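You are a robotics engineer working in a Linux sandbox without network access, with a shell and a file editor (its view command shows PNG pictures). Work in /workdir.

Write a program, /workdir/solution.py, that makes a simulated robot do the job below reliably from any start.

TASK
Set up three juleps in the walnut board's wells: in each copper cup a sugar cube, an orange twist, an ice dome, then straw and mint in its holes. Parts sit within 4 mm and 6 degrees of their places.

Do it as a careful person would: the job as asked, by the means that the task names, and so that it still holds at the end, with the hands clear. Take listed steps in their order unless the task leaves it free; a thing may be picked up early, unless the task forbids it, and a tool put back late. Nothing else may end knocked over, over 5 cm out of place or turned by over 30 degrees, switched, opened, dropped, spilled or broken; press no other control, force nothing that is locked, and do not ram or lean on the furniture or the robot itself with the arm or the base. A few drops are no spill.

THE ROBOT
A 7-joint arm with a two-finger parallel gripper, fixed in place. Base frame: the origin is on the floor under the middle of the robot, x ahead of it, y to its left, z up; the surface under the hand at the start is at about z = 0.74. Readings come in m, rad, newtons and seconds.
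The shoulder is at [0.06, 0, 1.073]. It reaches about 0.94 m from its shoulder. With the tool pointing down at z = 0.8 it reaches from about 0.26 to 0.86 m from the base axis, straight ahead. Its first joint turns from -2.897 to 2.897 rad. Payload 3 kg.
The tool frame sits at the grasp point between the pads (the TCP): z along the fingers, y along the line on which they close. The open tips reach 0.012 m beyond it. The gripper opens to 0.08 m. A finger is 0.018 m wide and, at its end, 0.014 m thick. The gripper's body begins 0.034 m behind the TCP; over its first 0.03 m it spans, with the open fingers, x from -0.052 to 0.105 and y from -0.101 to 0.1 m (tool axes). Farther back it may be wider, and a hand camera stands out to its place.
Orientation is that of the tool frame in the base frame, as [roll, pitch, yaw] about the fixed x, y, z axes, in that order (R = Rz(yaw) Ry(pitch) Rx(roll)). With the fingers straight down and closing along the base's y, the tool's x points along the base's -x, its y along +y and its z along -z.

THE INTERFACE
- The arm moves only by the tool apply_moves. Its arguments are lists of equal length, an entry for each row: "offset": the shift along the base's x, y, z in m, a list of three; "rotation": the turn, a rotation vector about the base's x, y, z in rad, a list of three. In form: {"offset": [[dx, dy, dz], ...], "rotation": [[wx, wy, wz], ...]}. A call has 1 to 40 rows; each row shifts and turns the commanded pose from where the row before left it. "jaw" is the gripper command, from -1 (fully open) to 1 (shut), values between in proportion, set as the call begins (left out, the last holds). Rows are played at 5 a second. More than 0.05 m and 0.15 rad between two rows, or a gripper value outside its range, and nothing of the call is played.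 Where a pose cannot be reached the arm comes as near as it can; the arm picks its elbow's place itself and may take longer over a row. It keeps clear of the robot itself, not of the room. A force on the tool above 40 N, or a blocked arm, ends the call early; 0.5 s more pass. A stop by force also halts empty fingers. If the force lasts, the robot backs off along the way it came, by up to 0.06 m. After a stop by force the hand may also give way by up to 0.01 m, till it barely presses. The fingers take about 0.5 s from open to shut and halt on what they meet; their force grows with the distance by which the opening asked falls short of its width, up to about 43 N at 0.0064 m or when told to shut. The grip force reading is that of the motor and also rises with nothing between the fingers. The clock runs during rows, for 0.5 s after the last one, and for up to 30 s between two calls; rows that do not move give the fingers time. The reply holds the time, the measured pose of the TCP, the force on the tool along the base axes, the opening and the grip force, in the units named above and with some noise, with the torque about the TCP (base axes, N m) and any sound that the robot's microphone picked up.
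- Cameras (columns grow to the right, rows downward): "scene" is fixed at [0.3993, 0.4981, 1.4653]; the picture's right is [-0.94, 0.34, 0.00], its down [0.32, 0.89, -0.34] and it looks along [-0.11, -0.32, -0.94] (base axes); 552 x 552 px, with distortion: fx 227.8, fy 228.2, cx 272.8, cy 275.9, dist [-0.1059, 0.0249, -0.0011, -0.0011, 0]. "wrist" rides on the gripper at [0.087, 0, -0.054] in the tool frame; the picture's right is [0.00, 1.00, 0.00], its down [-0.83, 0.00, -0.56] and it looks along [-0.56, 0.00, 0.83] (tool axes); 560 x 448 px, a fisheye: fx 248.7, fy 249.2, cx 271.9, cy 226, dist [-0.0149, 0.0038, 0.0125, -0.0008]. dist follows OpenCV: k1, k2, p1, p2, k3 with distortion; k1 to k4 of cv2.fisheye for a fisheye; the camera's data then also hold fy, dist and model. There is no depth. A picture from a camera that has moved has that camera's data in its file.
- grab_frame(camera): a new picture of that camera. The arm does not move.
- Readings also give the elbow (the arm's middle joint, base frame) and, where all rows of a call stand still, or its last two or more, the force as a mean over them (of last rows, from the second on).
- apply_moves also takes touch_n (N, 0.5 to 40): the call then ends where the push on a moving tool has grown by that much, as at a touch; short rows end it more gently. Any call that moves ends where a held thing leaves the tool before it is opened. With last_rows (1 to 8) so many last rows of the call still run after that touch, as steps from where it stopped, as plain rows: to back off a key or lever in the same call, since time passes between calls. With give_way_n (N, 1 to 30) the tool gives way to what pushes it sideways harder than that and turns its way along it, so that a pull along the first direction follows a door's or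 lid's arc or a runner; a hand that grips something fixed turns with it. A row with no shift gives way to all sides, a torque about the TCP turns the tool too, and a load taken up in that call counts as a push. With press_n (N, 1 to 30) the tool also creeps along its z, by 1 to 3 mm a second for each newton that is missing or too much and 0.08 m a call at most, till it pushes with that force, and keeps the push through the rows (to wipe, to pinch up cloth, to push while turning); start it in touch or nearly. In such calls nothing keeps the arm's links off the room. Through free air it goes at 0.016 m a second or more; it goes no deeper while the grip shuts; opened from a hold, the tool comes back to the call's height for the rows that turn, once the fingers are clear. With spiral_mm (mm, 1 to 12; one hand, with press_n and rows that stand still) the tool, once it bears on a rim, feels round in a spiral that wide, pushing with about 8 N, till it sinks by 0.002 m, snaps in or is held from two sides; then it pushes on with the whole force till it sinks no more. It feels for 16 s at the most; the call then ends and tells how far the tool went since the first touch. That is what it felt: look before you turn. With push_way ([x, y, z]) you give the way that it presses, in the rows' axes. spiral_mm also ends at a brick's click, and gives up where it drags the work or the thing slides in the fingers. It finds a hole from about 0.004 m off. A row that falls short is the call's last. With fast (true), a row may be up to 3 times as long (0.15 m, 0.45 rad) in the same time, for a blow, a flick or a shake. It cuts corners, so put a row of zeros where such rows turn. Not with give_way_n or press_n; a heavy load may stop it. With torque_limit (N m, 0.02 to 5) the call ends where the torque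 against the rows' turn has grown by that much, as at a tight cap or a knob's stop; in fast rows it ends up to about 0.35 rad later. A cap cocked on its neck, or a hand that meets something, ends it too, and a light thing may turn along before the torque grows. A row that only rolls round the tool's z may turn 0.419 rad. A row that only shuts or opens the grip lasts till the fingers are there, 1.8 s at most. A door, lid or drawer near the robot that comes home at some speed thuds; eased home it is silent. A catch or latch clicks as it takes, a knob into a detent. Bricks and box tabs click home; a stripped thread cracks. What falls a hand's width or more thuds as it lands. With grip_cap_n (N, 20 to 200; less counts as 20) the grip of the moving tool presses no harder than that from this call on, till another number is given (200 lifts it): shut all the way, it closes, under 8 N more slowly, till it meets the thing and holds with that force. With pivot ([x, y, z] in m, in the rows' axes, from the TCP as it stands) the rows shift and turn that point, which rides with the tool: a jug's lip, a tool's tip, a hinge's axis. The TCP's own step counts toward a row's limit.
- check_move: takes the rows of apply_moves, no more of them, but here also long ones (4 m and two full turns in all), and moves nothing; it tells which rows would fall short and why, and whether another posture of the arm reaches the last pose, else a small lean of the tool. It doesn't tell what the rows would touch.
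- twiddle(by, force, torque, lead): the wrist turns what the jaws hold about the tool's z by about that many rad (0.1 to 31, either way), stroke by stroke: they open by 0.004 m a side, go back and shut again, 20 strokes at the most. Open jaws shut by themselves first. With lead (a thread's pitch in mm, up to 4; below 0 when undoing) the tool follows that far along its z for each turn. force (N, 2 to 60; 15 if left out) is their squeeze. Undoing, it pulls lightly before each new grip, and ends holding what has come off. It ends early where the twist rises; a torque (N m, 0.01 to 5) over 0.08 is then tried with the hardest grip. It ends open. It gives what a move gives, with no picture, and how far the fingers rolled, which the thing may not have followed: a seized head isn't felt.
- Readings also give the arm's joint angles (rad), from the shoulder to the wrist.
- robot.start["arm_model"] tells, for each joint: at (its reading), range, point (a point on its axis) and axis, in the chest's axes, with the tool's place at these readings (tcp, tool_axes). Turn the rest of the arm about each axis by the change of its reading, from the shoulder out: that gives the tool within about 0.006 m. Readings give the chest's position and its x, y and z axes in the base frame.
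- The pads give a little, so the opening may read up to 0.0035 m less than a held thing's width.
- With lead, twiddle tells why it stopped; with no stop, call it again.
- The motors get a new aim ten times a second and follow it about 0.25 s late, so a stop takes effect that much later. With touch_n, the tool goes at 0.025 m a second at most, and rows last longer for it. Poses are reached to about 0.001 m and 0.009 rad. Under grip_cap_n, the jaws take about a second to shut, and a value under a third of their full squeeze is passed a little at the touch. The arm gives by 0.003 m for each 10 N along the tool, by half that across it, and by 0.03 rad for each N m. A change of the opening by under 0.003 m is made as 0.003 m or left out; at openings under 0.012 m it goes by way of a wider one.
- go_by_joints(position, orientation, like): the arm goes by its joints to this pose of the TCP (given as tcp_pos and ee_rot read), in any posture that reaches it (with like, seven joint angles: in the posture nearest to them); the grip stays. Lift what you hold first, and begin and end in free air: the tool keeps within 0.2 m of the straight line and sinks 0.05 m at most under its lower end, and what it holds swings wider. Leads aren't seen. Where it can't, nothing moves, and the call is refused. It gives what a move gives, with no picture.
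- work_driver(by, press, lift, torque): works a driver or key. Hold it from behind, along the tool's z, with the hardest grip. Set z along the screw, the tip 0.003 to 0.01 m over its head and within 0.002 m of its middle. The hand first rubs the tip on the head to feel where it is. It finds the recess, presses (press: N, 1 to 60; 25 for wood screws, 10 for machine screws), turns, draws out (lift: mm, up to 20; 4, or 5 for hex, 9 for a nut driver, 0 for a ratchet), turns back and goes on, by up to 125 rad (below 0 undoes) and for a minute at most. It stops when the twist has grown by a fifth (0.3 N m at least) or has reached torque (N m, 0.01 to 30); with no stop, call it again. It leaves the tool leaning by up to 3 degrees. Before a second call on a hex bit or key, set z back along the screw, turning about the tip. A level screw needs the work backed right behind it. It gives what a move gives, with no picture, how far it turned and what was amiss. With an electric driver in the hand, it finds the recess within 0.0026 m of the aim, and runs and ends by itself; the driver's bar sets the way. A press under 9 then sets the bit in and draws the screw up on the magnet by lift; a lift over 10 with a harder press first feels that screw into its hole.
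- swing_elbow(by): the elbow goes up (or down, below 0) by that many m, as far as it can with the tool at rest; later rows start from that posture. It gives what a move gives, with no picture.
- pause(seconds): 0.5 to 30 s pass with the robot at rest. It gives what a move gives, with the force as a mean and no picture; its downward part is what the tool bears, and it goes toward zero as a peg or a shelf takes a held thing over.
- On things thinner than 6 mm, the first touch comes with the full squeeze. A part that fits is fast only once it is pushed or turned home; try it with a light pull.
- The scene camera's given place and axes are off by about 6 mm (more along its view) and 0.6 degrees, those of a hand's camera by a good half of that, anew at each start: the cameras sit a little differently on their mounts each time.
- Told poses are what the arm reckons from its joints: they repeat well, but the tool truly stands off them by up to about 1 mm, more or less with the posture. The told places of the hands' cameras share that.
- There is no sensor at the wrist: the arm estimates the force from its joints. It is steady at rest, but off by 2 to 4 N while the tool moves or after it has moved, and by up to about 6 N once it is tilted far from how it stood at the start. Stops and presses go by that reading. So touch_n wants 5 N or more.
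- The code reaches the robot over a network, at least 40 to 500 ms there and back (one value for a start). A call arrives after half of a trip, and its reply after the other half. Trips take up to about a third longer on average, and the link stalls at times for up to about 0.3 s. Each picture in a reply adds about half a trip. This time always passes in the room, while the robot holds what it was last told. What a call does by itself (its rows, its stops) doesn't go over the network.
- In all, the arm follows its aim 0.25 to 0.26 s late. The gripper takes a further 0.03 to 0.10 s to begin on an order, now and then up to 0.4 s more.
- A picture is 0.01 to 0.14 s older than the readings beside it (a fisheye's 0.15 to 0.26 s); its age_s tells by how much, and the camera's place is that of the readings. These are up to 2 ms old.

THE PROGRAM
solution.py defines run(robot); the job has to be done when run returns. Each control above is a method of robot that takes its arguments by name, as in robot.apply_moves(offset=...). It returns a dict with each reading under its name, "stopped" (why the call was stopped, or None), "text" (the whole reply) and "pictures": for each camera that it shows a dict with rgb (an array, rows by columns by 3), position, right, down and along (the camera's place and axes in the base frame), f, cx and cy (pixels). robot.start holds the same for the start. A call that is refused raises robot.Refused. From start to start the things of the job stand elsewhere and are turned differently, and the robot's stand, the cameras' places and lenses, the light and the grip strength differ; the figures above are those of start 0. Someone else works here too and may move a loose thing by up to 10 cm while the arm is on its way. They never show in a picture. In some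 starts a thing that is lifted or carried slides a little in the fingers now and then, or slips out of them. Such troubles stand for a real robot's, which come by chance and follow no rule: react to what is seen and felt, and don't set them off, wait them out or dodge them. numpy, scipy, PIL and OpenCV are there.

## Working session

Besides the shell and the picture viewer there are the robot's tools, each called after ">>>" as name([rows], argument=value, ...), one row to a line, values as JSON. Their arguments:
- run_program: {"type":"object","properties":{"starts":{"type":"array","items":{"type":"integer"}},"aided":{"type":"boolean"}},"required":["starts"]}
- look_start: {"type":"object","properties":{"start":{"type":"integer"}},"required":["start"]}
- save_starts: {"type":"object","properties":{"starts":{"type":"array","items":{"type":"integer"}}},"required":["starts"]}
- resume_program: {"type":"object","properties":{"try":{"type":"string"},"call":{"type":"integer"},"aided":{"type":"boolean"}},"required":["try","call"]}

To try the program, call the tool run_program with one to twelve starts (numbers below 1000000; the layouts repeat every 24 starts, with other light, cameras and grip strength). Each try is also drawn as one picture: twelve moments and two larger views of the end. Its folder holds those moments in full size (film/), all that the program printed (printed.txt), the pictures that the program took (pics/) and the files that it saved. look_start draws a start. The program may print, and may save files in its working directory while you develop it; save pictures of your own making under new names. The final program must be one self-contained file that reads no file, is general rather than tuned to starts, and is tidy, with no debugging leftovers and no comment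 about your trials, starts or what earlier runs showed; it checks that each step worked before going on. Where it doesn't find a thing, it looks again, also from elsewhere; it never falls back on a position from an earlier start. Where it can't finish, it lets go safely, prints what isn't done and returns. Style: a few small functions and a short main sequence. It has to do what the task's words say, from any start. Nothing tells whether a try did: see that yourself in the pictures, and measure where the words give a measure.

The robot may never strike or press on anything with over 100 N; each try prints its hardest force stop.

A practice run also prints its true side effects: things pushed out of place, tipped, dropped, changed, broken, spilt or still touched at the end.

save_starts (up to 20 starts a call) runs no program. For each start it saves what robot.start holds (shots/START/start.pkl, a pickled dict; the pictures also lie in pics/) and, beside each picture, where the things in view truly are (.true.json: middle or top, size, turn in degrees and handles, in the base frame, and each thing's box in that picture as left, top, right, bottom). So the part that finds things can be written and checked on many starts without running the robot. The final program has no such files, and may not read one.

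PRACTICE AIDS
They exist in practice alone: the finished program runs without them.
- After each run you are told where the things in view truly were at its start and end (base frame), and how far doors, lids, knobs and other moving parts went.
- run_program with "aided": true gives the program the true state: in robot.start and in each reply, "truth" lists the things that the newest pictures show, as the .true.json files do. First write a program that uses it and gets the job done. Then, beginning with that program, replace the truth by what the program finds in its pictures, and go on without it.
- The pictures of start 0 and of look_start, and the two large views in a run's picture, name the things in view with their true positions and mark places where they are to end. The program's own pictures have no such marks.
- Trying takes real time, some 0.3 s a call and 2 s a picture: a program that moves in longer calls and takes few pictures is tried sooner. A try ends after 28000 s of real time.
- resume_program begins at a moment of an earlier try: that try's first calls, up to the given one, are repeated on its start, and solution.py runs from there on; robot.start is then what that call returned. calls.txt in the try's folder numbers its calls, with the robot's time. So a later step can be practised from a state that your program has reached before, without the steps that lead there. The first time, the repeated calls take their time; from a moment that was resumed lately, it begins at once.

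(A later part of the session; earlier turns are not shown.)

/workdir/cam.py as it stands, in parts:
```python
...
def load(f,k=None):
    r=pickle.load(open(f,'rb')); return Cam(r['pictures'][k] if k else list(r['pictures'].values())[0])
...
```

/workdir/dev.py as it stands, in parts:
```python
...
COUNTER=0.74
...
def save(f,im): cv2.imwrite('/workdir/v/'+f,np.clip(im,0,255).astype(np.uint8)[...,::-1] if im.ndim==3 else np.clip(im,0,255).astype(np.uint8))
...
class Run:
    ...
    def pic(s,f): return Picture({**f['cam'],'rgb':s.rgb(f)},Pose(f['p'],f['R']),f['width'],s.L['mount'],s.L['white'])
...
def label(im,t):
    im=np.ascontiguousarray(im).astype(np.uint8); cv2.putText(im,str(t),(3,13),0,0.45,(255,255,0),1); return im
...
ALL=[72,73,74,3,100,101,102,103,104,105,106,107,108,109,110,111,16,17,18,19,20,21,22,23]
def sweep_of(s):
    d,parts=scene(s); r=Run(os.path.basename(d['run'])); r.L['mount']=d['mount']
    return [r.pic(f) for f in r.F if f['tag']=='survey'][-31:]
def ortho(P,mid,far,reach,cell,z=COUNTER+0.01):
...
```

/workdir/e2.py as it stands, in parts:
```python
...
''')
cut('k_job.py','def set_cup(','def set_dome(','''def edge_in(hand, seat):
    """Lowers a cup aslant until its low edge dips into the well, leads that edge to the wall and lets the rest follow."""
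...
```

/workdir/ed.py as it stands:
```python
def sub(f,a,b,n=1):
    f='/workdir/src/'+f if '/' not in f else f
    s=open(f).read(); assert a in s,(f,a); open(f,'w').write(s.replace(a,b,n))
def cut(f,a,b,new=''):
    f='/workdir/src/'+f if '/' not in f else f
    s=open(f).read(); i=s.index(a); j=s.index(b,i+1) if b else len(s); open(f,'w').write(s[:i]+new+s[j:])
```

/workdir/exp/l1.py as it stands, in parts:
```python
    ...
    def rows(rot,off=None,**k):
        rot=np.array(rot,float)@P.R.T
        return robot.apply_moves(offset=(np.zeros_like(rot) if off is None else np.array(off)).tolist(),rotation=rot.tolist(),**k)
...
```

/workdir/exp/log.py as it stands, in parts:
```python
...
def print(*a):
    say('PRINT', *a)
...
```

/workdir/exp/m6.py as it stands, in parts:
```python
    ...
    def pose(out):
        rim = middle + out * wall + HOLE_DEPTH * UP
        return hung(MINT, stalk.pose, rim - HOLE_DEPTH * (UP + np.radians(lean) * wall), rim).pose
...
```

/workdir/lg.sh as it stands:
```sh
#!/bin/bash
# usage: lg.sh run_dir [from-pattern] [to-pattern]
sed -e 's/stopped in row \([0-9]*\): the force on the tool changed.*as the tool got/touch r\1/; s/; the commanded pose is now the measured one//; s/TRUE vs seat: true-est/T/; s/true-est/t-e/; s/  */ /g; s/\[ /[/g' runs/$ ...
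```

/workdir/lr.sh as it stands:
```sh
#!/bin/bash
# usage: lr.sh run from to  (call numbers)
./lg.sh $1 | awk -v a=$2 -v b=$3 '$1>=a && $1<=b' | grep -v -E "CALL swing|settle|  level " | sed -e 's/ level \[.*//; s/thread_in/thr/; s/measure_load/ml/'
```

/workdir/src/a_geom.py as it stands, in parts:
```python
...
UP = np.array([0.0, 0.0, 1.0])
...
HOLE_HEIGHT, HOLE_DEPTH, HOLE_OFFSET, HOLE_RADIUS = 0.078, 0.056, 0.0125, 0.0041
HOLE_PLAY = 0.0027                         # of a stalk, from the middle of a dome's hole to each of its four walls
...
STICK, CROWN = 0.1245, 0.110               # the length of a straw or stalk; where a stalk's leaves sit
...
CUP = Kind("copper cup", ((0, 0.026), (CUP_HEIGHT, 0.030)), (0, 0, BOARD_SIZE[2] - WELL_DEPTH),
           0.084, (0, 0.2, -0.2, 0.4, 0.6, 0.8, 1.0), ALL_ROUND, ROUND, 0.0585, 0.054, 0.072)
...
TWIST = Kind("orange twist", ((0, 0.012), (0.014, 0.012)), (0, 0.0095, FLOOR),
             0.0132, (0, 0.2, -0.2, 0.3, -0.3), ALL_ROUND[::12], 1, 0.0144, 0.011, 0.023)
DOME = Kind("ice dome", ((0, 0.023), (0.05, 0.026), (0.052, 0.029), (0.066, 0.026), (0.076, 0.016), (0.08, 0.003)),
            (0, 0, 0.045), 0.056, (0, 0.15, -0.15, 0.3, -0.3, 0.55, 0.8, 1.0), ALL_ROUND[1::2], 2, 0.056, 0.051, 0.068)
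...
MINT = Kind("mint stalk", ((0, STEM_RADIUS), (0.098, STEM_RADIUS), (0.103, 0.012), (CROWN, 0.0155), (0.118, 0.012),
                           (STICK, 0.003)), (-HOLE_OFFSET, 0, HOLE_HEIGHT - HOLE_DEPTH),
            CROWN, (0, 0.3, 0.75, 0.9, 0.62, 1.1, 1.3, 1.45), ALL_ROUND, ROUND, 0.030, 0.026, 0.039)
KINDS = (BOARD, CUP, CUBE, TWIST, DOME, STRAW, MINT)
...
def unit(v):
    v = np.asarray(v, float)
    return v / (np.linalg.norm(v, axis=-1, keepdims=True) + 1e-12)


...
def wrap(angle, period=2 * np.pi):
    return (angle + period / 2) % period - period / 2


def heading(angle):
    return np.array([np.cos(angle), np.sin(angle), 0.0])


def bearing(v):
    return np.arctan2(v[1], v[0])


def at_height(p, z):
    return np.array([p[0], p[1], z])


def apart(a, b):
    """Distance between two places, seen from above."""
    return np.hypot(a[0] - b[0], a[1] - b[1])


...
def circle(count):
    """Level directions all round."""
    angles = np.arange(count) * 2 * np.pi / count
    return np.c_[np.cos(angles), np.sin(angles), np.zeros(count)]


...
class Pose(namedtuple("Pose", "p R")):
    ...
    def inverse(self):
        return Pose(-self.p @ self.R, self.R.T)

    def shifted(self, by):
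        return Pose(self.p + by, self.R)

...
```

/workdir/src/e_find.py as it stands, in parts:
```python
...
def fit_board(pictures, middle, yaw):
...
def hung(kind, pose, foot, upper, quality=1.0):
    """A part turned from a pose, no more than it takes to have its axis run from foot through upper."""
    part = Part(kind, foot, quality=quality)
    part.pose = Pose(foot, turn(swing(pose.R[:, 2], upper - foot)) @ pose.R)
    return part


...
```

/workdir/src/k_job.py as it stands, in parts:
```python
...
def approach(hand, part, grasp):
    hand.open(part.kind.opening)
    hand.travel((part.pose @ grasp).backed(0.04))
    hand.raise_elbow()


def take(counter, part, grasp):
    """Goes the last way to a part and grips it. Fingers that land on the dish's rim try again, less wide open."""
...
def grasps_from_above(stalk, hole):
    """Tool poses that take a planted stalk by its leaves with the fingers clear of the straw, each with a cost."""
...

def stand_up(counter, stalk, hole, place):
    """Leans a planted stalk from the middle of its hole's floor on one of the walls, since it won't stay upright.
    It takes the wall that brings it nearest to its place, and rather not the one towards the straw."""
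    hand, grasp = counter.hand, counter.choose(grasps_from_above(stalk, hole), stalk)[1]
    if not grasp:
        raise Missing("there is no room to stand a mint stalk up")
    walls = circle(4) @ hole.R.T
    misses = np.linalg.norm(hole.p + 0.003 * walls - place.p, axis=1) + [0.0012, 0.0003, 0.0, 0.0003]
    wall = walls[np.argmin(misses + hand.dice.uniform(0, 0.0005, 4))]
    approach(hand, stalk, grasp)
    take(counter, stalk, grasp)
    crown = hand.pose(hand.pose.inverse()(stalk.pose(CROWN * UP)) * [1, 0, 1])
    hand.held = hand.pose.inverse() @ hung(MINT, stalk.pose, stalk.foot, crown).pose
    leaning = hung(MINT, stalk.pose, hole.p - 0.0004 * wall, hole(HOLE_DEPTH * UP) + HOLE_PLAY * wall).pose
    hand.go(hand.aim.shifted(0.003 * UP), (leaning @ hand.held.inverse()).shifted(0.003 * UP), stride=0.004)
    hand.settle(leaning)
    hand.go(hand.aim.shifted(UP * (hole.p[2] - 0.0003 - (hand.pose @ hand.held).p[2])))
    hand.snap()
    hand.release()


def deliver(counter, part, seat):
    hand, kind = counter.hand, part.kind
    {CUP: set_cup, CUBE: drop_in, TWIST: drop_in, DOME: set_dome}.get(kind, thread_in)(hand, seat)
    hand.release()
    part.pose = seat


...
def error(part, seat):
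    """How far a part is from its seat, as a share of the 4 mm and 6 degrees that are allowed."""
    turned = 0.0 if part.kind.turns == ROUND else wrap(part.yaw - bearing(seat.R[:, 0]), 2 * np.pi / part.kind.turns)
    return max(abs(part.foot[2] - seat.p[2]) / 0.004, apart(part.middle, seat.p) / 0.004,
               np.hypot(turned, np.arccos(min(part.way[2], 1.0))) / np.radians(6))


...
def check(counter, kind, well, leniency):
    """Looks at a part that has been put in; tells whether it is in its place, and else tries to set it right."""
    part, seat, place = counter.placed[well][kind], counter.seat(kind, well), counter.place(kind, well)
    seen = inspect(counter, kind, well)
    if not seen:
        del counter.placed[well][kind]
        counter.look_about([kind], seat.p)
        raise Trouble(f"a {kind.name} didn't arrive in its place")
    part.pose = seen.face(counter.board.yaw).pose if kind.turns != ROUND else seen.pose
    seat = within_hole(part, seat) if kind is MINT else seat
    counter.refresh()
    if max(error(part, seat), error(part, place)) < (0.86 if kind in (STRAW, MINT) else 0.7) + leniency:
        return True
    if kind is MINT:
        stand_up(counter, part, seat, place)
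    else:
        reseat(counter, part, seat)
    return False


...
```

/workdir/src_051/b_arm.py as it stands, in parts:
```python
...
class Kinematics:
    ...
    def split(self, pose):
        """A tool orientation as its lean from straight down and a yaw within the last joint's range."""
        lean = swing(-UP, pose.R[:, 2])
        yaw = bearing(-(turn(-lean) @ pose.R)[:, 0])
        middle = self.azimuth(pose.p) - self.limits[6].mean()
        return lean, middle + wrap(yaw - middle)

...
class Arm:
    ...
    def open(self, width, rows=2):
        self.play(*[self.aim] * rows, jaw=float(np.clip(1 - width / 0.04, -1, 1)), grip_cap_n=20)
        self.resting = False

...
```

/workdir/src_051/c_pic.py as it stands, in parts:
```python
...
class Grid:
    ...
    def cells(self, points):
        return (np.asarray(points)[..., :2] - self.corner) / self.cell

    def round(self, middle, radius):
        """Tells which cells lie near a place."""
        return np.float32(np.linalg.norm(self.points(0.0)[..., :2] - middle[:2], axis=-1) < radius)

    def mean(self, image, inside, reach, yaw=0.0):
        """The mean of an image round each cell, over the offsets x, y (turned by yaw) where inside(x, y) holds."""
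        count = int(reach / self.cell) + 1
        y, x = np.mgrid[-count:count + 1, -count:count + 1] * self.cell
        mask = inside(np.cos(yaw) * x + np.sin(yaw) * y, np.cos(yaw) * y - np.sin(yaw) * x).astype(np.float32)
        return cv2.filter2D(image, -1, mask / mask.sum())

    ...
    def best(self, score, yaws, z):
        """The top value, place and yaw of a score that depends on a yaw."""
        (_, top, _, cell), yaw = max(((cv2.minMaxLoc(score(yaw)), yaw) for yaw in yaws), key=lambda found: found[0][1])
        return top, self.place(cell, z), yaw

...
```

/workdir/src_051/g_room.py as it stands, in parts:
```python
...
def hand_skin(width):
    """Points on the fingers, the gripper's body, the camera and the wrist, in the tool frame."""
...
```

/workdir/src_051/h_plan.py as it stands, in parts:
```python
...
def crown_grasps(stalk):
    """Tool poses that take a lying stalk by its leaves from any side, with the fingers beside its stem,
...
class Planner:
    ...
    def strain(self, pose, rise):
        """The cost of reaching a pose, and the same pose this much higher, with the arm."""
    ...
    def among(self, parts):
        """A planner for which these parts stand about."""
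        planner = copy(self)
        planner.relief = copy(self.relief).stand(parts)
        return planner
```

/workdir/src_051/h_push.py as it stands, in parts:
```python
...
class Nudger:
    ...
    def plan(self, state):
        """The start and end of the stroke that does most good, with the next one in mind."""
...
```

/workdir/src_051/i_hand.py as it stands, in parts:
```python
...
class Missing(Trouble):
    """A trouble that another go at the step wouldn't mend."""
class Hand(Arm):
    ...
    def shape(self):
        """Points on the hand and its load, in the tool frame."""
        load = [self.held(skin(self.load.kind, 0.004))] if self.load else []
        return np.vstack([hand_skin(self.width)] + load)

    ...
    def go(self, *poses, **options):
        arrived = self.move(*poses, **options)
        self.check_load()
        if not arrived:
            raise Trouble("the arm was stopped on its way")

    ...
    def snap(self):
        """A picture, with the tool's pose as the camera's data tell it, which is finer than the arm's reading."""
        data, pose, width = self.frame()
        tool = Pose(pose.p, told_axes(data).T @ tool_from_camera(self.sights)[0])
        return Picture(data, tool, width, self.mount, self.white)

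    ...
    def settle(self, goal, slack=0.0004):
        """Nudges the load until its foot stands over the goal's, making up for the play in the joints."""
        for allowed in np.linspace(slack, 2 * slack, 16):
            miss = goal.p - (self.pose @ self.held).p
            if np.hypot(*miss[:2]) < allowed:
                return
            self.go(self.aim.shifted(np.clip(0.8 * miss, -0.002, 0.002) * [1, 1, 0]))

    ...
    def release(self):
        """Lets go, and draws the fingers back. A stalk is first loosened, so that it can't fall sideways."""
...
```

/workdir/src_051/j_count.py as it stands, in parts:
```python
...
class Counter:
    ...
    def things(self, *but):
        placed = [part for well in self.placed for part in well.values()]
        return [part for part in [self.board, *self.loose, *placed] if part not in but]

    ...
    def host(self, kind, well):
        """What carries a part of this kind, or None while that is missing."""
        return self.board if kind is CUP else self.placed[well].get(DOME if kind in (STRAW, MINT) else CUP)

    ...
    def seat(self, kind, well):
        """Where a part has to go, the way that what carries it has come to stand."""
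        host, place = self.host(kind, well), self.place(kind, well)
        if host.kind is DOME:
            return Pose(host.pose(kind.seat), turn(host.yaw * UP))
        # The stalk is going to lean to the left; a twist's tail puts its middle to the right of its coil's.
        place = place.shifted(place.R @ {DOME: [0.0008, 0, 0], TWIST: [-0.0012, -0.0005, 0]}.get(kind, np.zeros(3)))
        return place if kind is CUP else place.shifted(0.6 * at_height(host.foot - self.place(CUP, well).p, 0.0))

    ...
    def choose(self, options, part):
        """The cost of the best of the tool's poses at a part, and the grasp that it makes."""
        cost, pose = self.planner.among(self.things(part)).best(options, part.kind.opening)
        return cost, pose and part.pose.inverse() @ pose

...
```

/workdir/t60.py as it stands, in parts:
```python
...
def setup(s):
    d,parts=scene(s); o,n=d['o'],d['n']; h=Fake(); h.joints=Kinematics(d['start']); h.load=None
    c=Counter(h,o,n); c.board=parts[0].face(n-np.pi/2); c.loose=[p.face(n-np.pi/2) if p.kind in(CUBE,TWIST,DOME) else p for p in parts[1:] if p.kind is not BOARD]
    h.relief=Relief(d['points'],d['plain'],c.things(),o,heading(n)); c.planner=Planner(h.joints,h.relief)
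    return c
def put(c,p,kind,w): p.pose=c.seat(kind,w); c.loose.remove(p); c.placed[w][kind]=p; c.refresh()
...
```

```bash
cd /workdir && cat > t123.py <<'EOF'
from dev import *
import sys,re
A=[]
for d in sorted(glob.glob('/workdir/runs/%s_start*'%sys.argv[1])):
    L=pickle.load(open(d+'/log.pkl','rb')); rows=[]
    tb=[t for f in L['frames'][-12:] for t in f['truth'] if 'board' in t['name']]
    for e in L['events']:
        if e[0]!='trial': continue
        (args,h),foot,way,cup,dome,t,pp,pR=e[1:]
        if not t: continue
        mid=foot+0.062*way; tc=(np.array(t['centre'])-pp)@pR*1e3
        b=(np.array(tb[-1]['centre'])-pp)@pR*1e3-[12.5,0,0] if tb else np.zeros(3)
        rows.append((*(tc-mid*1e3)[:2],*(cup[:2]*1e3),*b[:2],np.degrees(wrap(np.radians(t['yaw'])-bearing(pR[:,0]))),t['tilt']-np.degrees(np.arccos(way[2]))))
        A.append((args[0],args[1],args[2]*1e3,args[3],args[4]*1e3,t['tilt'],np.degrees(way[1]),np.degrees(h[1][1,2]),h[0][1]*1e3,foot[1]*1e3,(foot+0.056*way)[1]*1e3-(h[0]+0.056*h[1][:,2])[1]*1e3,h[0][2]*1e3))
    if rows: rows=np.array(rows); print(d[-3:],len(rows),'true-meas',rows.mean(0)[:2],'sd',rows.std(0)[:2],'cup',rows[0,2:4],'board',rows[0,4:6],'spin %.0f'%rows[0,6],'tilt diff %.1f'%rows[:,7].mean())
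A=np.array(A)
for j,n in ((0,'sign'),(1,'lean'),(2,'over'),(3,'pre'),(4,'press')):
    print(n,[(v,'tilt>5: %.2f >6: %.2f side sd %.1f'%((A[A[:,j]==v,5]>5).mean(),(A[A[:,j]==v,5]>6).mean(),A[A[:,j]==v,6].std())) for v in np.unique(A[:,j])])
print(np.corrcoef(A[:,6],A[:,7])[0,1],np.percentile(abs(A[:,6]),[25,50,75,90]))
EOF
python3 t123.py 053; grep -l -E "CAUGHT" runs/053_*/log.txt; ./lg.sh 053_start102 | grep -E "CAUGHT|PRINT|well|fit_cup|STOP|plan|set_cup" | head -40
```

```text
101 16 true-meas [ 0.02 -0.11] sd [0.39 0.37] cup [-0.7  -0.19] board [ 0.33 -0.2 ] spin 45 tilt diff -0.3
102 13 true-meas [ 0.32 -0.53] sd [0.32 0.33] cup [0.91 1.75] board [2.09 0.74] spin 89 tilt diff 0.3
109 14 true-meas [ 12.47 122.71] sd [2.9  2.08] cup [-0.21  1.1 ] board [-0.33 -0.32] spin -79 tilt diff 79.1
110 14 true-meas [-0.51 -0.09] sd [0.23 0.37] cup [-0.19  0.55] board [-0.72 -0.26] spin 44 tilt diff -0.2
111 15 true-meas [0.22 0.13] sd [0.34 0.34] cup [-0.72 -0.98] board [-0.49  0.24] spin 44 tilt diff -0.2
t17 16 true-meas [0.29 0.18] sd [0.36 0.23] cup [-1.06  0.08] board [0.51 0.28] spin 44 tilt diff -0.3
t18 15 true-meas [-0.35  0.25] sd [0.32 0.43] cup [-0.59  0.39] board [0.2  0.47] spin 46 tilt diff -0.2
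t20 12 true-meas [-0.19 -0.34] sd [0.3  0.36] cup [-1.51 -0.23] board [-0.64  0.08] spin 128 tilt diff 0.1
t21 16 true-meas [-123.5  -123.23] sd [3.05 1.2 ] cup [-0.12 -0.18] board [-1.03  0.8 ] spin -16 tilt diff 79.7
rt3 15 true-meas [-0.43  0.59] sd [0.36 0.28] cup [ 0.06 -0.98] board [-0.36  0.28] spin 120 tilt diff -0.2
t72 15 true-meas [-0.8  0.4] sd [0.29 0.35] cup [-1.47 -0.39] board [-0.66 -0.49] spin 45 tilt diff -0.2
t73 13 true-meas [-0.21  0.61] sd [0.34 0.33] cup [-0.76  0.16] board [-0.72  0.24] spin -138 tilt diff -0.0
sign [(np.float64(-1.0), 'tilt>5: 0.35 >6: 0.30 side sd 2.3'), (np.float64(1.0), 'tilt>5: 0.32 >6: 0.28 side sd 2.4')]
lean [(np.float64(1.2), 'tilt>5: 0.25 >6: 0.19 side sd 2.3'), (np.float64(1.9), 'tilt>5: 0.39 >6: 0.36 side sd 2.6'), (np.float64(2.8), 'tilt>5: 0.38 >6: 0.35 side sd 2.2')]
over [(np.float64(0.3), 'tilt>5: 0.17 >6: 0.17 side sd 1.8'), (np.float64(1.0), 'tilt>5: 0.41 >6: 0.38 side sd 2.7'), (np.float64(1.8), 'tilt>5: 0.42 >6: 0.32 side sd 2.4')]
pre [(np.float64(0.0), 'tilt>5: 0.36 >6: 0.34 side sd 2.4'), (np.float64(1.0), 'tilt>5: 0.33 >6: 0.27 side sd 2.4')]
press [(np.float64(0.0), 'tilt>5: 0.35 >6: 0.33 side sd 2.2'), (np.float64(0.8), 'tilt>5: 0.33 >6: 0.25 side sd 2.6')]
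0.19657784368943 [0.17 0.42 2.15 5.33]
runs/053_start102/log.txt
runs/053_start110/log.txt
runs/053_start18/log.txt
runs/053_start3/log.txt
76  plan [758.8 153.9 787.5] 0.0 tilt 0.00
76  plan [425.5 310.3 787.5] 0.0 tilt 0.00
76  plan [759.2 417.6 787.5] 0.2 tilt 0.20
98  held set_cup/measure_load off [0.6 0.2 0.3] tilt 0/0 yaw -0 w 59.2 f 16.9 level [1.6 -0.4]
98  fit_cup q 0.78 moved [1.4 -0.9 0. ] t-e [-0. -0.5 -0.3] yaw -0 tilt 0
102  held set_cup off [0.2 -0. -0.2] tilt 1/0 yaw -0 w 59.2 f 16.9 level [4.1 -6.1]
102  well [-0. -0.3]
109  STOP set_cup/edge_in touch r1 [2.1, 0.7, 1.8] [0.4249, 0.1851, 0.8438]
111  held set_cup/edge_in off [-0.6 0.2 0. ] tilt 6/7 yaw -0 w 59.2 f 16.5 level [2.5 -125.2]
111  CAUGHT
114  held set_cup/measure_load off [-0.1 0.5 0.1] tilt 1/0 yaw -1 w 59.2 f 16.4 level [-0.1 0.8]
114  fit_cup q 0.78 moved [0.5 0.3 -0. ] t-e [-0.3 -0.3 -0.1] yaw -1 tilt 1
118  held set_cup off [0.1 -0.3 0.5] tilt 1/0 yaw -1 w 59.2 f 16.8 level [5.3 0.1]
118  well [-0.8 0.3]
122  STOP set_cup/edge_in touch r1 [1.8, -0.1, 2.1] [0.423, 0.1831, 0.847]
124  held set_cup/edge_in off [0.1 0.6 -1. ] tilt 7/7 yaw -0 w 59.2 f 20.6 level [6.5 -121.9]
124  CAUGHT
127  held set_cup/measure_load off [-0.3 0.5 -0.5] tilt 2/0 yaw -1 w 59.2 f 21.0 level [-1.7 -2.1]
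127  fit_cup q 0.85 moved [0.7 1.5 0. ] t-e [-0.6 0.2 0.5] yaw -1 tilt 2
131  held set_cup off [-0.1 0.3 -1.2] tilt 1/0 yaw -1 w 59.2 f 21.1 level [-2.8 2.1]
131  well [-0.7 0.7]
137  STOP set_cup/edge_in touch r1 [2.2, -0.2, -0.6] [0.4246, 0.1843, 0.843]
139  held set_cup/edge_in off [-0.8 0.5 -1.3] tilt 6/7 yaw -1 w 59.2 f 20.8 level [2.8 -119.7]
139  CAUGHT
140  PRINT a cup catches on the edge of its well
144  plan [757. 154.5 787. ] 0.0 tilt 0.00
144  plan [425.5 310.3 787.5] 0.0 tilt 0.00
144  plan [759.2 417.6 787.5] 0.2 tilt 0.20
164  held set_cup/measure_load off [-0.2 -0.4 0.4] tilt 0/0 yaw -1 w 57.4 f 16.8 level [0.5 6.3]
164  fit_cup q 0.94 moved [0.2 0.3 -0. ] t-e [-0.4 0.6 -0.4] yaw -1 tilt 0
168  held set_cup off [0.6 -0.4 0.4] tilt 0/0 yaw -1 w 57.4 f 17.0 level [-0.5 -2. ]
168  well [-1.4 1.3]
179  held set_cup/edge_in off [0.3 -0.4 -0.8] tilt 0/0 yaw -1 w 57.2 f 21.3 level [-3.6 1.9]
188  plan [665. 321.6 783.4] 0.0 tilt 0.00
188  plan [657. 145.7 783.4] 0.0 tilt 0.00
188  plan [660.9 233.7 783.3] 0.0 tilt 0.00
228  plan [740.8 35.3 808.2] 0.0 tilt 0.00
228  plan [741.9 -14.7 808.2] 0.0 tilt 0.00
228  plan [743.2 -64.7 808.2] 0.0 tilt 0.00
299  plan [468.1 49.4 748.4] 1.2 tilt 0.75
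```

```bash
cd /workdir && cat > e3.py <<'EOF'
from ed import *
cut('k_job.py','def stand_up(','def deliver(','''def stand_up(counter, stalk, well):
    """Leans a planted stalk lightly on a wall of its hole, since it won't stay upright: on the side that brings it
    nearer to its place. The dome slides in its cup, so the stalk's foot first nudges it the other way."""
    hand, seat, place = counter.hand, counter.seat(MINT, well), counter.place(MINT, well)
    off = (counter.placed[well][CUP].foot - counter.place(CUP, well).p) @ place.R
    wall = place.R[:, 0] * (1 if off[0] < -0.0003 else -1)
    middle = at_height(place([off[0], off[1] / 2, 0.0]) - 0.001 * wall, seat.p[2])

    def leaning(out):
        rim = middle + out * wall + HOLE_DEPTH * UP
        return hung(MINT, stalk.pose, rim - HOLE_DEPTH * UP - HOLE_PLAY * wall, rim).pose.shifted(0.003 * UP)

    grasp = counter.choose(grasps_from_above(stalk, seat), stalk)[1]
    if not grasp:
        raise Missing("there is no room to stand a mint stalk up")
    approach(hand, stalk, grasp)
    take(counter, stalk, grasp)
    crown = hand.pose(hand.pose.inverse()(stalk.pose(CROWN * UP)) * [1, 0, 1])
    hand.held = hand.pose.inverse() @ hung(MINT, stalk.pose, stalk.foot, crown).pose
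    hand.go(hand.aim.shifted(0.003 * UP), leaning(0.0) @ hand.held.inverse(), stride=0.004)
    hand.go(leaning(HOLE_PLAY - 0.001) @ hand.held.inverse(), stride=0.002)
    hand.settle(leaning(HOLE_PLAY - 0.001))
    hand.go(hand.aim.shifted(0.0013 * wall), stride=0.0007)
    hand.go(hand.aim.shifted(UP * (seat.p[2] - 0.0002 - (hand.pose @ hand.held).p[2])))
    hand.snap()
    hand.release()


''')
sub('k_job.py','stand_up(counter, part, seat, place)','stand_up(counter, part, well)')
sub('k_job.py','apart(part.middle, seat.p) / 0.004,\n','apart(part.middle, seat.p) / 0.004, apart(part.foot, seat.p) / 0.004,\n')
sub('j_count.py','''        # The stalk is going to lean to the left; a twist's tail puts its middle to the right of its coil's.
        place = place.shifted(place.R @ {DOME: [0.0008, 0, 0], TWIST: [-0.0012, -0.0005, 0]}.get(kind, np.zeros(3)))
''','''        if kind is TWIST:  # its tail puts its middle to the right of its coil's
            place = place.shifted(place.R @ [-0.0012, -0.0005, 0.0])
''')
EOF
python3 e3.py; for s in runs/053_*; do grep -B3 -A6 "mint stalk slipped" $s/log.txt | cut -c1-170; done
cat > t124.py <<'EOF'
from dev import *
rows=[]
for d in sorted(glob.glob('/workdir/runs/05[13]_start*')):
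    r=Run(os.path.basename(d)); S=r.L['seats']; p,R=S['copper cup',1]
    for e in r.L['events']:
        if e[0]=='inspect' and e[2]=='copper cup':
            F=r.F[e[1]-3:e[1]]; t=[t for t in F[-1]['truth'] if 'board' in t['name']]
            if not t: continue
            P=[r.pic(f) for f in F]; out=[]
            for g in ([0,0,0],[0.003,-0.002,0]):
                b=fit_board(P,p+g,bearing(R[:,0])); out+=[*((b.foot-t[0]['centre'])@R*1e3)[:2],np.degrees(wrap(b.yaw-bearing(R[:,0]),np.pi)),b.quality]
            rows.append((int(d.split('start')[-1]),e[3],*((p-t[0]['centre'])@R*1e3)[:2],*out))
rows=np.array(rows); np.set_printoptions(precision=2,threshold=100000); print(rows[::3]); print(rows.std(0), np.abs(rows).max(0))
EOF
python3 t124.py
```

```text
 670 1023.2    held  off [-0.2  0.1 -0.6] tilt 2/2 yaw -3 w 29.7 f 17.2 level [ 7.8 37.8]
 682 1049.8    inspect mint stalk 1 TRUE vs seat: true-est [ 1.4 -1.1 -0.2] yaw -5 tilt 3 | seen foot [ 1.   1.1 -0.5] mid [-1.7  1.6 -0.5] yaw -1.6 tilt 2.6 q 1.00
 682 1049.8    choose [450.3 183.6 880.7] 0.0 [-0.  0.  4.]
 690 1062.0 PRINT a mint stalk slipped from the fingers
 701 1086.4    inspect mint stalk 1 TRUE vs seat: true-est [ 1.4 -1.1 -0.2] yaw -5 tilt 6 | seen foot [ 3.9  0.3 -0.5] mid [-1.6  1.1 -0.7] yaw -1.6 tilt 5.2 q 1.00
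 701 1086.4    choose [450.2 184.1 880.5] 0.0 [-0.  0.  4.]
 705 1093.5 CALL swing_elbow time_s: 1093.5 tcp_pos: [0.4585, 0.1834, 0.9718] ee_rot: [-3.131, 0.087, 0.022] contact_force: [4.1,
 716 1105.3    settle [0.1 0.4]
 720 1108.8    held  off [0.2 0.1 0.2] tilt 2/2 yaw -3 w 29.9 f 16.5 level [ -1.3 -33.8]
 731 1135.7 CALL go_by_joints time_s: 1135.7 tcp_pos: [0.485, 0.2004, 1.0899] ee_rot: [3.141, 0.302, -0.757] contact_force: [1.6, 
 237  336.6    plan [269.6 414.5 749.4] inf 
 237  336.6    plan [593.2 601.  748.9] inf 
 244  347.0    close true-est [ 0.2  0.7 -0.1] yaw -0 tilt 83
 253  360.5 PRINT a mint stalk slipped from the fingers
 262  371.8    about [array([593.2, 601. , 748.9]), array([376.1, 256.2, 749. ]), array([269.6, 414.4, 747.5])]
 262  371.8    plan [593.2 601.  748.9] inf 
 262  371.8    plan [376.1 256.2 749. ] 6.1 tilt 1.45
 262  371.8    plan [269.6 414.4 747.5] inf 
 262  371.8    choose [593.2 601.  748.9] 5.2 [ 8.5 -0.  14. ]
 262  371.8    choose [376.1 256.2 749. ] 0.1 [ 0. -0.  1.]
[[112.     2.     0.48  -0.24   2.19   0.73  -0.19   0.72   2.19   0.73  -0.19   0.72]
 [113.     2.     0.36  -0.29   0.82   0.14  -0.12   0.66   0.8    0.14  -0.12   0.66]
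 [114.     2.     0.34  -0.72   0.62  -0.42  -0.02   0.78   0.62  -0.42  -0.02   0.78]
 [115.     2.    -0.44   0.51  -0.48   0.37   0.15   0.76  -0.48   0.37   0.14   0.76]
 [116.     2.     0.66  -0.22   0.93  -0.17  -0.03   0.79   0.93  -0.17  -0.03   0.79]
 [118.     2.    -0.36   0.66  -0.66   0.75   0.01   0.71  -0.67   0.75   0.01   0.71]
 [119.     2.     0.13   0.76   0.58   0.21  -0.38   0.66   0.56   0.23  -0.38   0.66]
 [131.     0.    -0.2   -0.17  -0.01  -0.73  -0.06   0.59  -0.02  -0.73  -0.05   0.59]
 [109.     1.     0.33   0.32   0.51   0.8   -0.01   0.75   0.52   0.8   -0.     0.74]
 [ 17.     1.    -0.51  -0.28  -0.77  -0.43  -0.04   0.72  -0.81  -0.43  -0.04   0.71]
 [ 21.     1.     1.03  -0.8    1.7   -0.73  -0.12   0.74   1.7   -0.73  -0.12   0.74]
 [ 73.     1.     0.72  -0.24   0.9    0.05  -0.02   0.76   0.9    0.05  -0.02   0.76]]
[36.19  0.66  0.58  0.45  0.76  0.53  0.1   0.07  0.77  0.53  0.1   0.07] [131.     2.     2.09   0.8    2.19   1.14   0.38   0.79   2.19   1.14   0.38   0.79]
```

```bash
cd /workdir && cat > t125.py <<'EOF'
from dev import *
from t60 import setup,put
ims=[]
for s in (17,18,107,74):
    c=setup(s); P=sweep_of(s)
    for kind in KINDS[1:-1]:
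        for w in (2,1,0):
            L=[p for p in c.loose if p.kind is kind]
            if L: put(c,min(L,key=lambda p:c.plan(p,c.seat(kind,w),c.host(kind,w))[0]),kind,w)
    for p in [p for p in c.loose if p.kind is MINT]:
        cost,g=c.choose(crown_grasps(p),p); cr=p.pose(CROWN*UP)
        tool=g and p.pose@g
        print(s%24,p.middle.round(3),'crown r %.3f'%apart(cr,c.hand.joints.shoulder),'foot r %.3f'%apart(p.foot,c.hand.joints.shoulder),'%.1f'%cost,g and g.inverse()(CROWN*UP)*1e3,g and tool.R[:,2])
        if cost>3:
            im=ortho(P,p.middle,c.far,0.14,0.0008); n=im.shape[0]//2
            def px(q): d=(q-p.middle)/0.0008; return (int(n+d@heading(c.far-np.pi/2)),int(n-d@heading(c.far)))
            im=np.ascontiguousarray(np.clip(im,0,255).astype(np.uint8))
            cv2.line(im,px(p.middle),px(p.middle+0.05*unit(at_height(c.hand.joints.shoulder-p.middle,0))),(255,0,0),1)
            rel=c.hand.relief; v,u=np.mgrid[-n:n,-n:n]*0.0008
            pts=p.middle+u[...,None]*heading(c.far-np.pi/2)-v[...,None]*heading(c.far)
            h=np.clip((rel.fixed[rel.cells(pts)]-COUNTER)/0.2,0,1)*255
            hm=cv2.applyColorMap(np.uint8(h),cv2.COLORMAP_JET)[...,::-1].copy(); cv2.line(hm,px(p.foot),px(cr),(0,255,0),2); cv2.circle(hm,px(cr),19,(0,255,0),1)
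            ims.append(np.vstack([label(im,'%d %.1f'%(s%24,cost)),hm]))
save('a.png',np.hstack(ims))
EOF
python3 t125.py
```

```text
17 [0.43 0.13 0.75] crown r 0.379 foot r 0.426 0.1 [-0.  0.  1.] [-0.2   0.   -0.98]
17 [ 0.66 -0.16  0.75] crown r 0.668 foot r 0.559 5.7 [8.5 0.  1. ] [ 0.12 -0.03 -0.99]
17 [0.79 0.23 0.75] crown r 0.775 foot r 0.756 2.1 [-0.  0. 14.] [ 0.19  0.2  -0.96]
18 [ 0.62 -0.16  0.75] crown r 0.542 foot r 0.646 0.8 [-8.5 -0.   1. ] [ 0.01  0.04 -1.  ]
18 [0.41 0.03 0.75] crown r 0.362 foot r 0.351 0.1 [0. 0. 1.] [-0.1  -0.17 -0.98]
18 [0.78 0.04 0.75] crown r 0.720 foot r 0.717 3.2 [-0. -0. 14.] [ 0.28 -0.   -0.96]
11 [0.65 0.44 0.75] crown r 0.735 foot r 0.751 1.5 [-8.5  0.   6.5] [-0.03 -0.02 -1.  ]
11 [0.42 0.23 0.75] crown r 0.471 foot r 0.363 0.1 [-0.  0.  1.] [-0.04 -0.   -1.  ]
11 [0.6  0.62 0.75] crown r 0.849 foot r 0.784 inf None None
2 [0.54 0.28 0.75] crown r 0.599 foot r 0.491 0.8 [ 8.5 -0.   1. ] [-0.01  0.04 -1.  ]
2 [0.58 0.64 0.75] crown r 0.877 foot r 0.768 4.6 [ 0.  0. 14.] [ 0.34  0.34 -0.88]
2 [0.5  0.72 0.75] crown r 0.837 foot r 0.846 1.2 [-0.  0. 10.] [ 0.19  0.2  -0.96]
```

View /workdir/v/a.png

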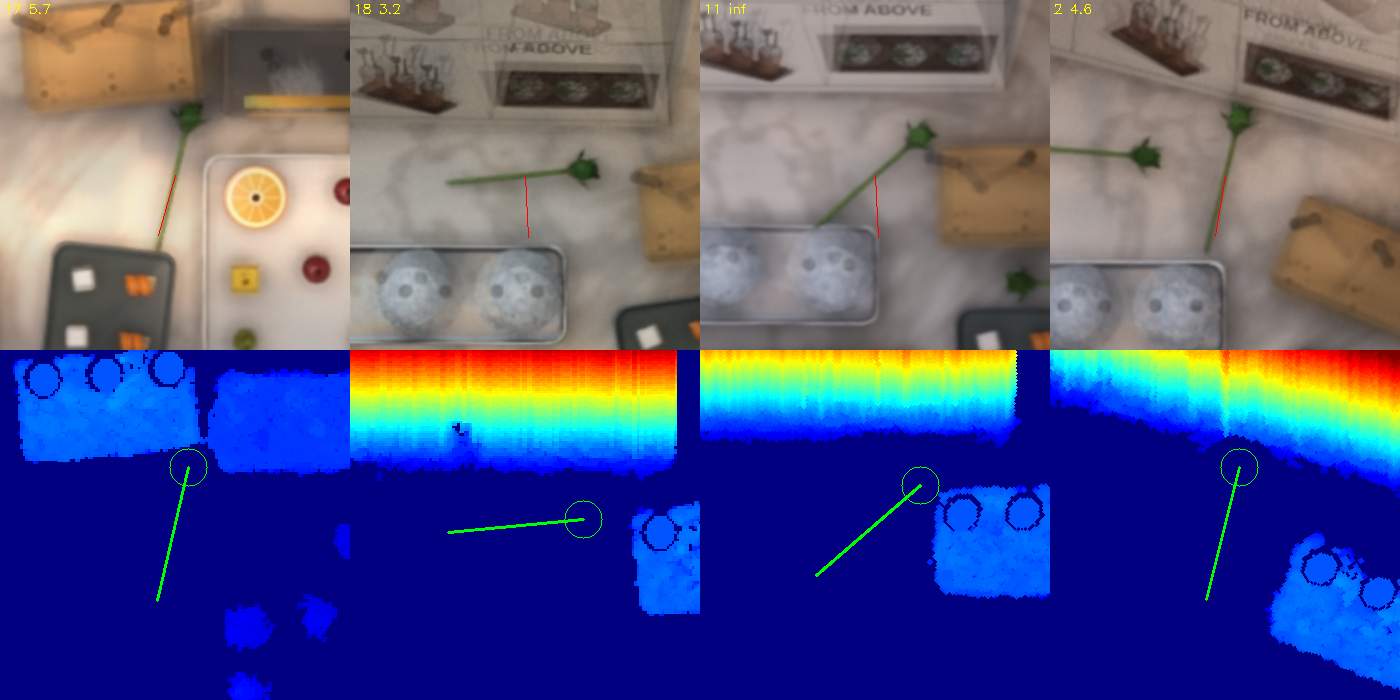

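```bash
cd /workdir && cat > t126.py <<'EOF'
from dev import *
from t60 import setup,put
for s in ALL[int(sys.argv[1])::2]:
    c=setup(s)
    for kind in KINDS[1:-1]:
        for w in (2,1,0):
            L=[p for p in c.loose if p.kind is kind]
            if L: put(c,min(L,key=lambda p:c.plan(p,c.seat(kind,w),c.host(kind,w))[0]),kind,w)
    for p in [p for p in c.loose if p.kind is MINT and p.way[2]<0.9]:
        O=crown_grasps(p); cr=p.pose(CROWN*UP); pl=c.planner.among(c.things(p)); out=''
        loc=np.array([o[0].inverse()(cr) for o in O]); H=hand_skin(MINT.opening)
        for k,(a,d) in enumerate(((0.0051,0.0066),(0.0051,0.0101),(0.009,0.0066),(0.009,0.02))):
            cost,pose=pl.best([o for o,l in zip(O,loc) if abs(l[0])<a and l[2]<d],MINT.opening)
            if k==0 and cost<1.5: break
            out+=' | %.1f'%cost+('' if pose is None else ' (hand %.1f arm %.1f)'%(pl.cost(pose,H),pl.strain(pose,0.02)))
        if out: print(s%24,p.middle.round(2),'r %.2f'%apart(cr,c.hand.joints.shoulder),out,flush=True)
EOF
(python3 t126.py 0 > /tmp/a0 & python3 t126.py 1 > /tmp/a1; wait); cat /tmp/a0 /tmp/a1 | sort -n; ./lr.sh 051_start113 1231 1300 | head -30; ./lr.sh 051_start113 1452 1503 | head
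```

```text
0 [0.75 0.5  0.75] r 0.80  | 4.1 (hand 2.9 arm 0.1) | 3.1 (hand 1.7 arm 0.1) | 3.9 (hand 2.5 arm 0.1) | 2.8 (hand 0.7 arm 0.0)
1 [0.59 0.6  0.75] r 0.81  | inf | inf | inf | 2.0 (hand 0.5 arm 0.1)
2 [0.58 0.64 0.75] r 0.88  | inf | 10.6 (hand 8.5 arm 1.2) | inf | 4.6 (hand 2.5 arm 0.7)
3 [0.68 0.58 0.75] r 0.83  | 2.6 (hand 0.2 arm 1.2) | 2.0 (hand 0.0 arm 0.9) | 2.3 (hand 0.0 arm 0.9) | 2.0 (hand 0.0 arm 0.9)
4 [0.43 0.74 0.75] r 0.80  | 1.7 (hand 0.9 arm 0.0) | 1.7 (hand 0.9 arm 0.0) | 1.7 (hand 0.9 arm 0.0) | 1.7 (hand 0.9 arm 0.0)
4 [0.47 0.58 0.78] r 0.76  | 3.1 (hand 2.4 arm 0.0) | 1.8 (hand 0.4 arm 0.0) | 1.9 (hand 0.6 arm 0.0) | 1.5 (hand 0.1 arm 0.0)
5 [0.76 0.01 0.75] r 0.73  | 5.4 (hand 4.9 arm 0.0) | 4.4 (hand 2.9 arm 0.0) | 2.3 (hand 1.0 arm 0.0) | 2.1 (hand 0.4 arm 0.0)
5 [0.78 0.16 0.75] r 0.76  | 4.2 (hand 3.3 arm 0.1) | 3.8 (hand 2.6 arm 0.1) | 4.2 (hand 3.3 arm 0.1) | 2.4 (hand 0.5 arm 0.0)
6 [0.79 0.04 0.76] r 0.70  | 1.8 (hand 0.7 arm 0.3) | 1.8 (hand 0.7 arm 0.3) | 1.8 (hand 0.7 arm 0.3) | 1.8 (hand 0.7 arm 0.3)
9 [0.53 0.64 0.75] r 0.79  | 2.5 (hand 1.4 arm 0.0) | 2.5 (hand 1.4 arm 0.0) | 2.5 (hand 1.4 arm 0.0) | 2.5 (hand 1.4 arm 0.0)
9 [0.64 0.54 0.75] r 0.79  | 3.3 (hand 2.5 arm 0.0) | 2.2 (hand 0.7 arm 0.0) | 3.3 (hand 2.5 arm 0.0) | 2.0 (hand 0.5 arm 0.0)
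11 [0.6  0.62 0.75] r 0.85  | inf | inf | inf | inf
11 [0.65 0.44 0.75] r 0.73  | 4.1 (hand 2.7 arm 0.3) | 2.9 (hand 1.1 arm 0.3) | 1.5 (hand 0.1 arm 0.0) | 1.5 (hand 0.1 arm 0.0)
12 [0.62 0.56 0.75] r 0.81  | inf | 6.5 (hand 4.9 arm 0.2) | 3.1 (hand 1.4 arm 0.3) | 1.9 (hand 0.5 arm 0.0)
15 [0.75 0.18 0.75] r 0.72  | 1.5 (hand 0.4 arm 0.0) | 1.5 (hand 0.4 arm 0.0) | 1.5 (hand 0.4 arm 0.0) | 1.5 (hand 0.4 arm 0.0)
16 [0.77 0.2  0.75] r 0.77  | 2.9 (hand 2.3 arm 0.0) | 2.2 (hand 1.2 arm 0.0) | 2.9 (hand 2.3 arm 0.0) | 2.2 (hand 1.2 arm 0.0)
16 [0.79 0.22 0.76] r 0.74  | 5.3 (hand 4.2 arm 0.0) | 5.3 (hand 4.2 arm 0.0) | 3.2 (hand 1.7 arm 0.0) | 2.5 (hand 0.7 arm 0.0)
17 [ 0.66 -0.16  0.75] r 0.67  | inf | inf | 5.7 (hand 4.9 arm 0.0) | 5.7 (hand 4.9 arm 0.0)
17 [0.79 0.23 0.75] r 0.78  | 5.7 (hand 4.6 arm 0.4) | 2.6 (hand 1.5 arm 0.0) | 5.7 (hand 4.6 arm 0.4) | 2.1 (hand 0.5 arm 0.0)
18 [0.78 0.04 0.75] r 0.72  | inf | 4.7 (hand 2.5 arm 0.6) | inf | 3.2 (hand 1.5 arm 0.2)
19 [0.8  0.24 0.75] r 0.75  | 2.5 (hand 1.5 arm 0.3) | 2.5 (hand 1.5 arm 0.3) | 2.5 (hand 1.5 arm 0.3) | 2.1 (hand 0.7 arm 0.0)
21 [0.57 0.48 0.75] r 0.75  | inf | inf | inf | 2.1 (hand 0.7 arm 0.0)
1231  inspect mint stalk 2 T [0.4 2.9 -0.2] yaw 4 tilt 4 | seen foot [2.2 -0. -0.2] mid [-2.1 -0.3 -0.4] yaw 0.1 tilt 4.0 q 1.00
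1231  FIT mint stalk 1
1231  plan [789.5 230.6 748.9] inf
1231  plan [661.3 -163.6 749.2] inf
1231  choose [789.5 230.6 748.9] 2.2 [-0. 0. 14.]
1231  choose [661.3 -163.6 749.2] 9.1 [8.5 0. 14. ]
1237  CALL go_by_joints time_s: 1899.5 tcp_pos: [0.496, 0.1763, 1.0899] ee_rot: [-3.142, -0.154, 0.019] contact_force: [-0.6
1237  UNWIND
1241  close t-e [-0.7 1.9 -0.5] yaw 0 tilt 83
1252  PRINT the fingers missed a mint stalk
1252  plan [788.7 232.1 749.5] inf
1252  plan [661.3 -163.6 749.2] inf
1252  choose [788.7 232.1 749.5] 4.4 [-8.5 0. 14. ]
1252  choose [661.3 -163.6 749.2] 9.1 [8.5 0. 14. ]
1261  close t-e [-0.5 1.9 0.3] yaw -5 tilt 83
1270  PRINT the fingers missed a mint stalk
1270  plan [788.5 234.1 748.7] inf
1270  plan [661.3 -163.6 749.2] inf
1270  choose [788.5 234.1 748.7] 2.4 [-8.5 -0. 14. ]
1270  choose [661.3 -163.6 749.2] 9.1 [8.5 0. 14. ]
1284  about [array([661.3, -163.6, 749.2]), array([802.3, 240.7, 748.9])]
1284  PRINT a mint stalk isn't where it was
1284  plan [661.3 -163.6 749.2] inf
1284  plan [802.3 240.7 748.9] inf
1284  choose [661.3 -163.6 749.2] 9.1 [8.5 0. 14. ]
1284  choose [802.3 240.7 748.9] 5.6 [-5. 0. 14.]
1291  close t-e [-0.4 2.1 -0.3] yaw -5 tilt 83
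1452  inspect mint stalk 1 T [1.3 1.9 -3.2] yaw -4 tilt 6 | seen foot [4.2 1.1 -0.3] mid [-1.4 0.2 -0.5] yaw 0.1 tilt 5.3 q 0.99
1452  FIT mint stalk 0
1452  plan [661.3 -163.6 749.2] inf
1452  choose [661.3 -163.6 749.2] 9.1 [8.5 0. 14. ]
1459  close t-e [-99.3 210.5 131.4] yaw 2 tilt 4
1467  PRINT the fingers missed a mint stalk
1467  plan [659.3 -163.5 749.6] inf
1467  choose [659.3 -163.5 749.6] 6.3 [-8.5 -0. 6.5]
1475  CALL go_by_joints time_s: 2366.0 tcp_pos: [0.5135, -0.1235, 1.0896] ee_rot: [-3.138, -0.152, 2.883] contact_force: [-0
1475  UNWIND
```

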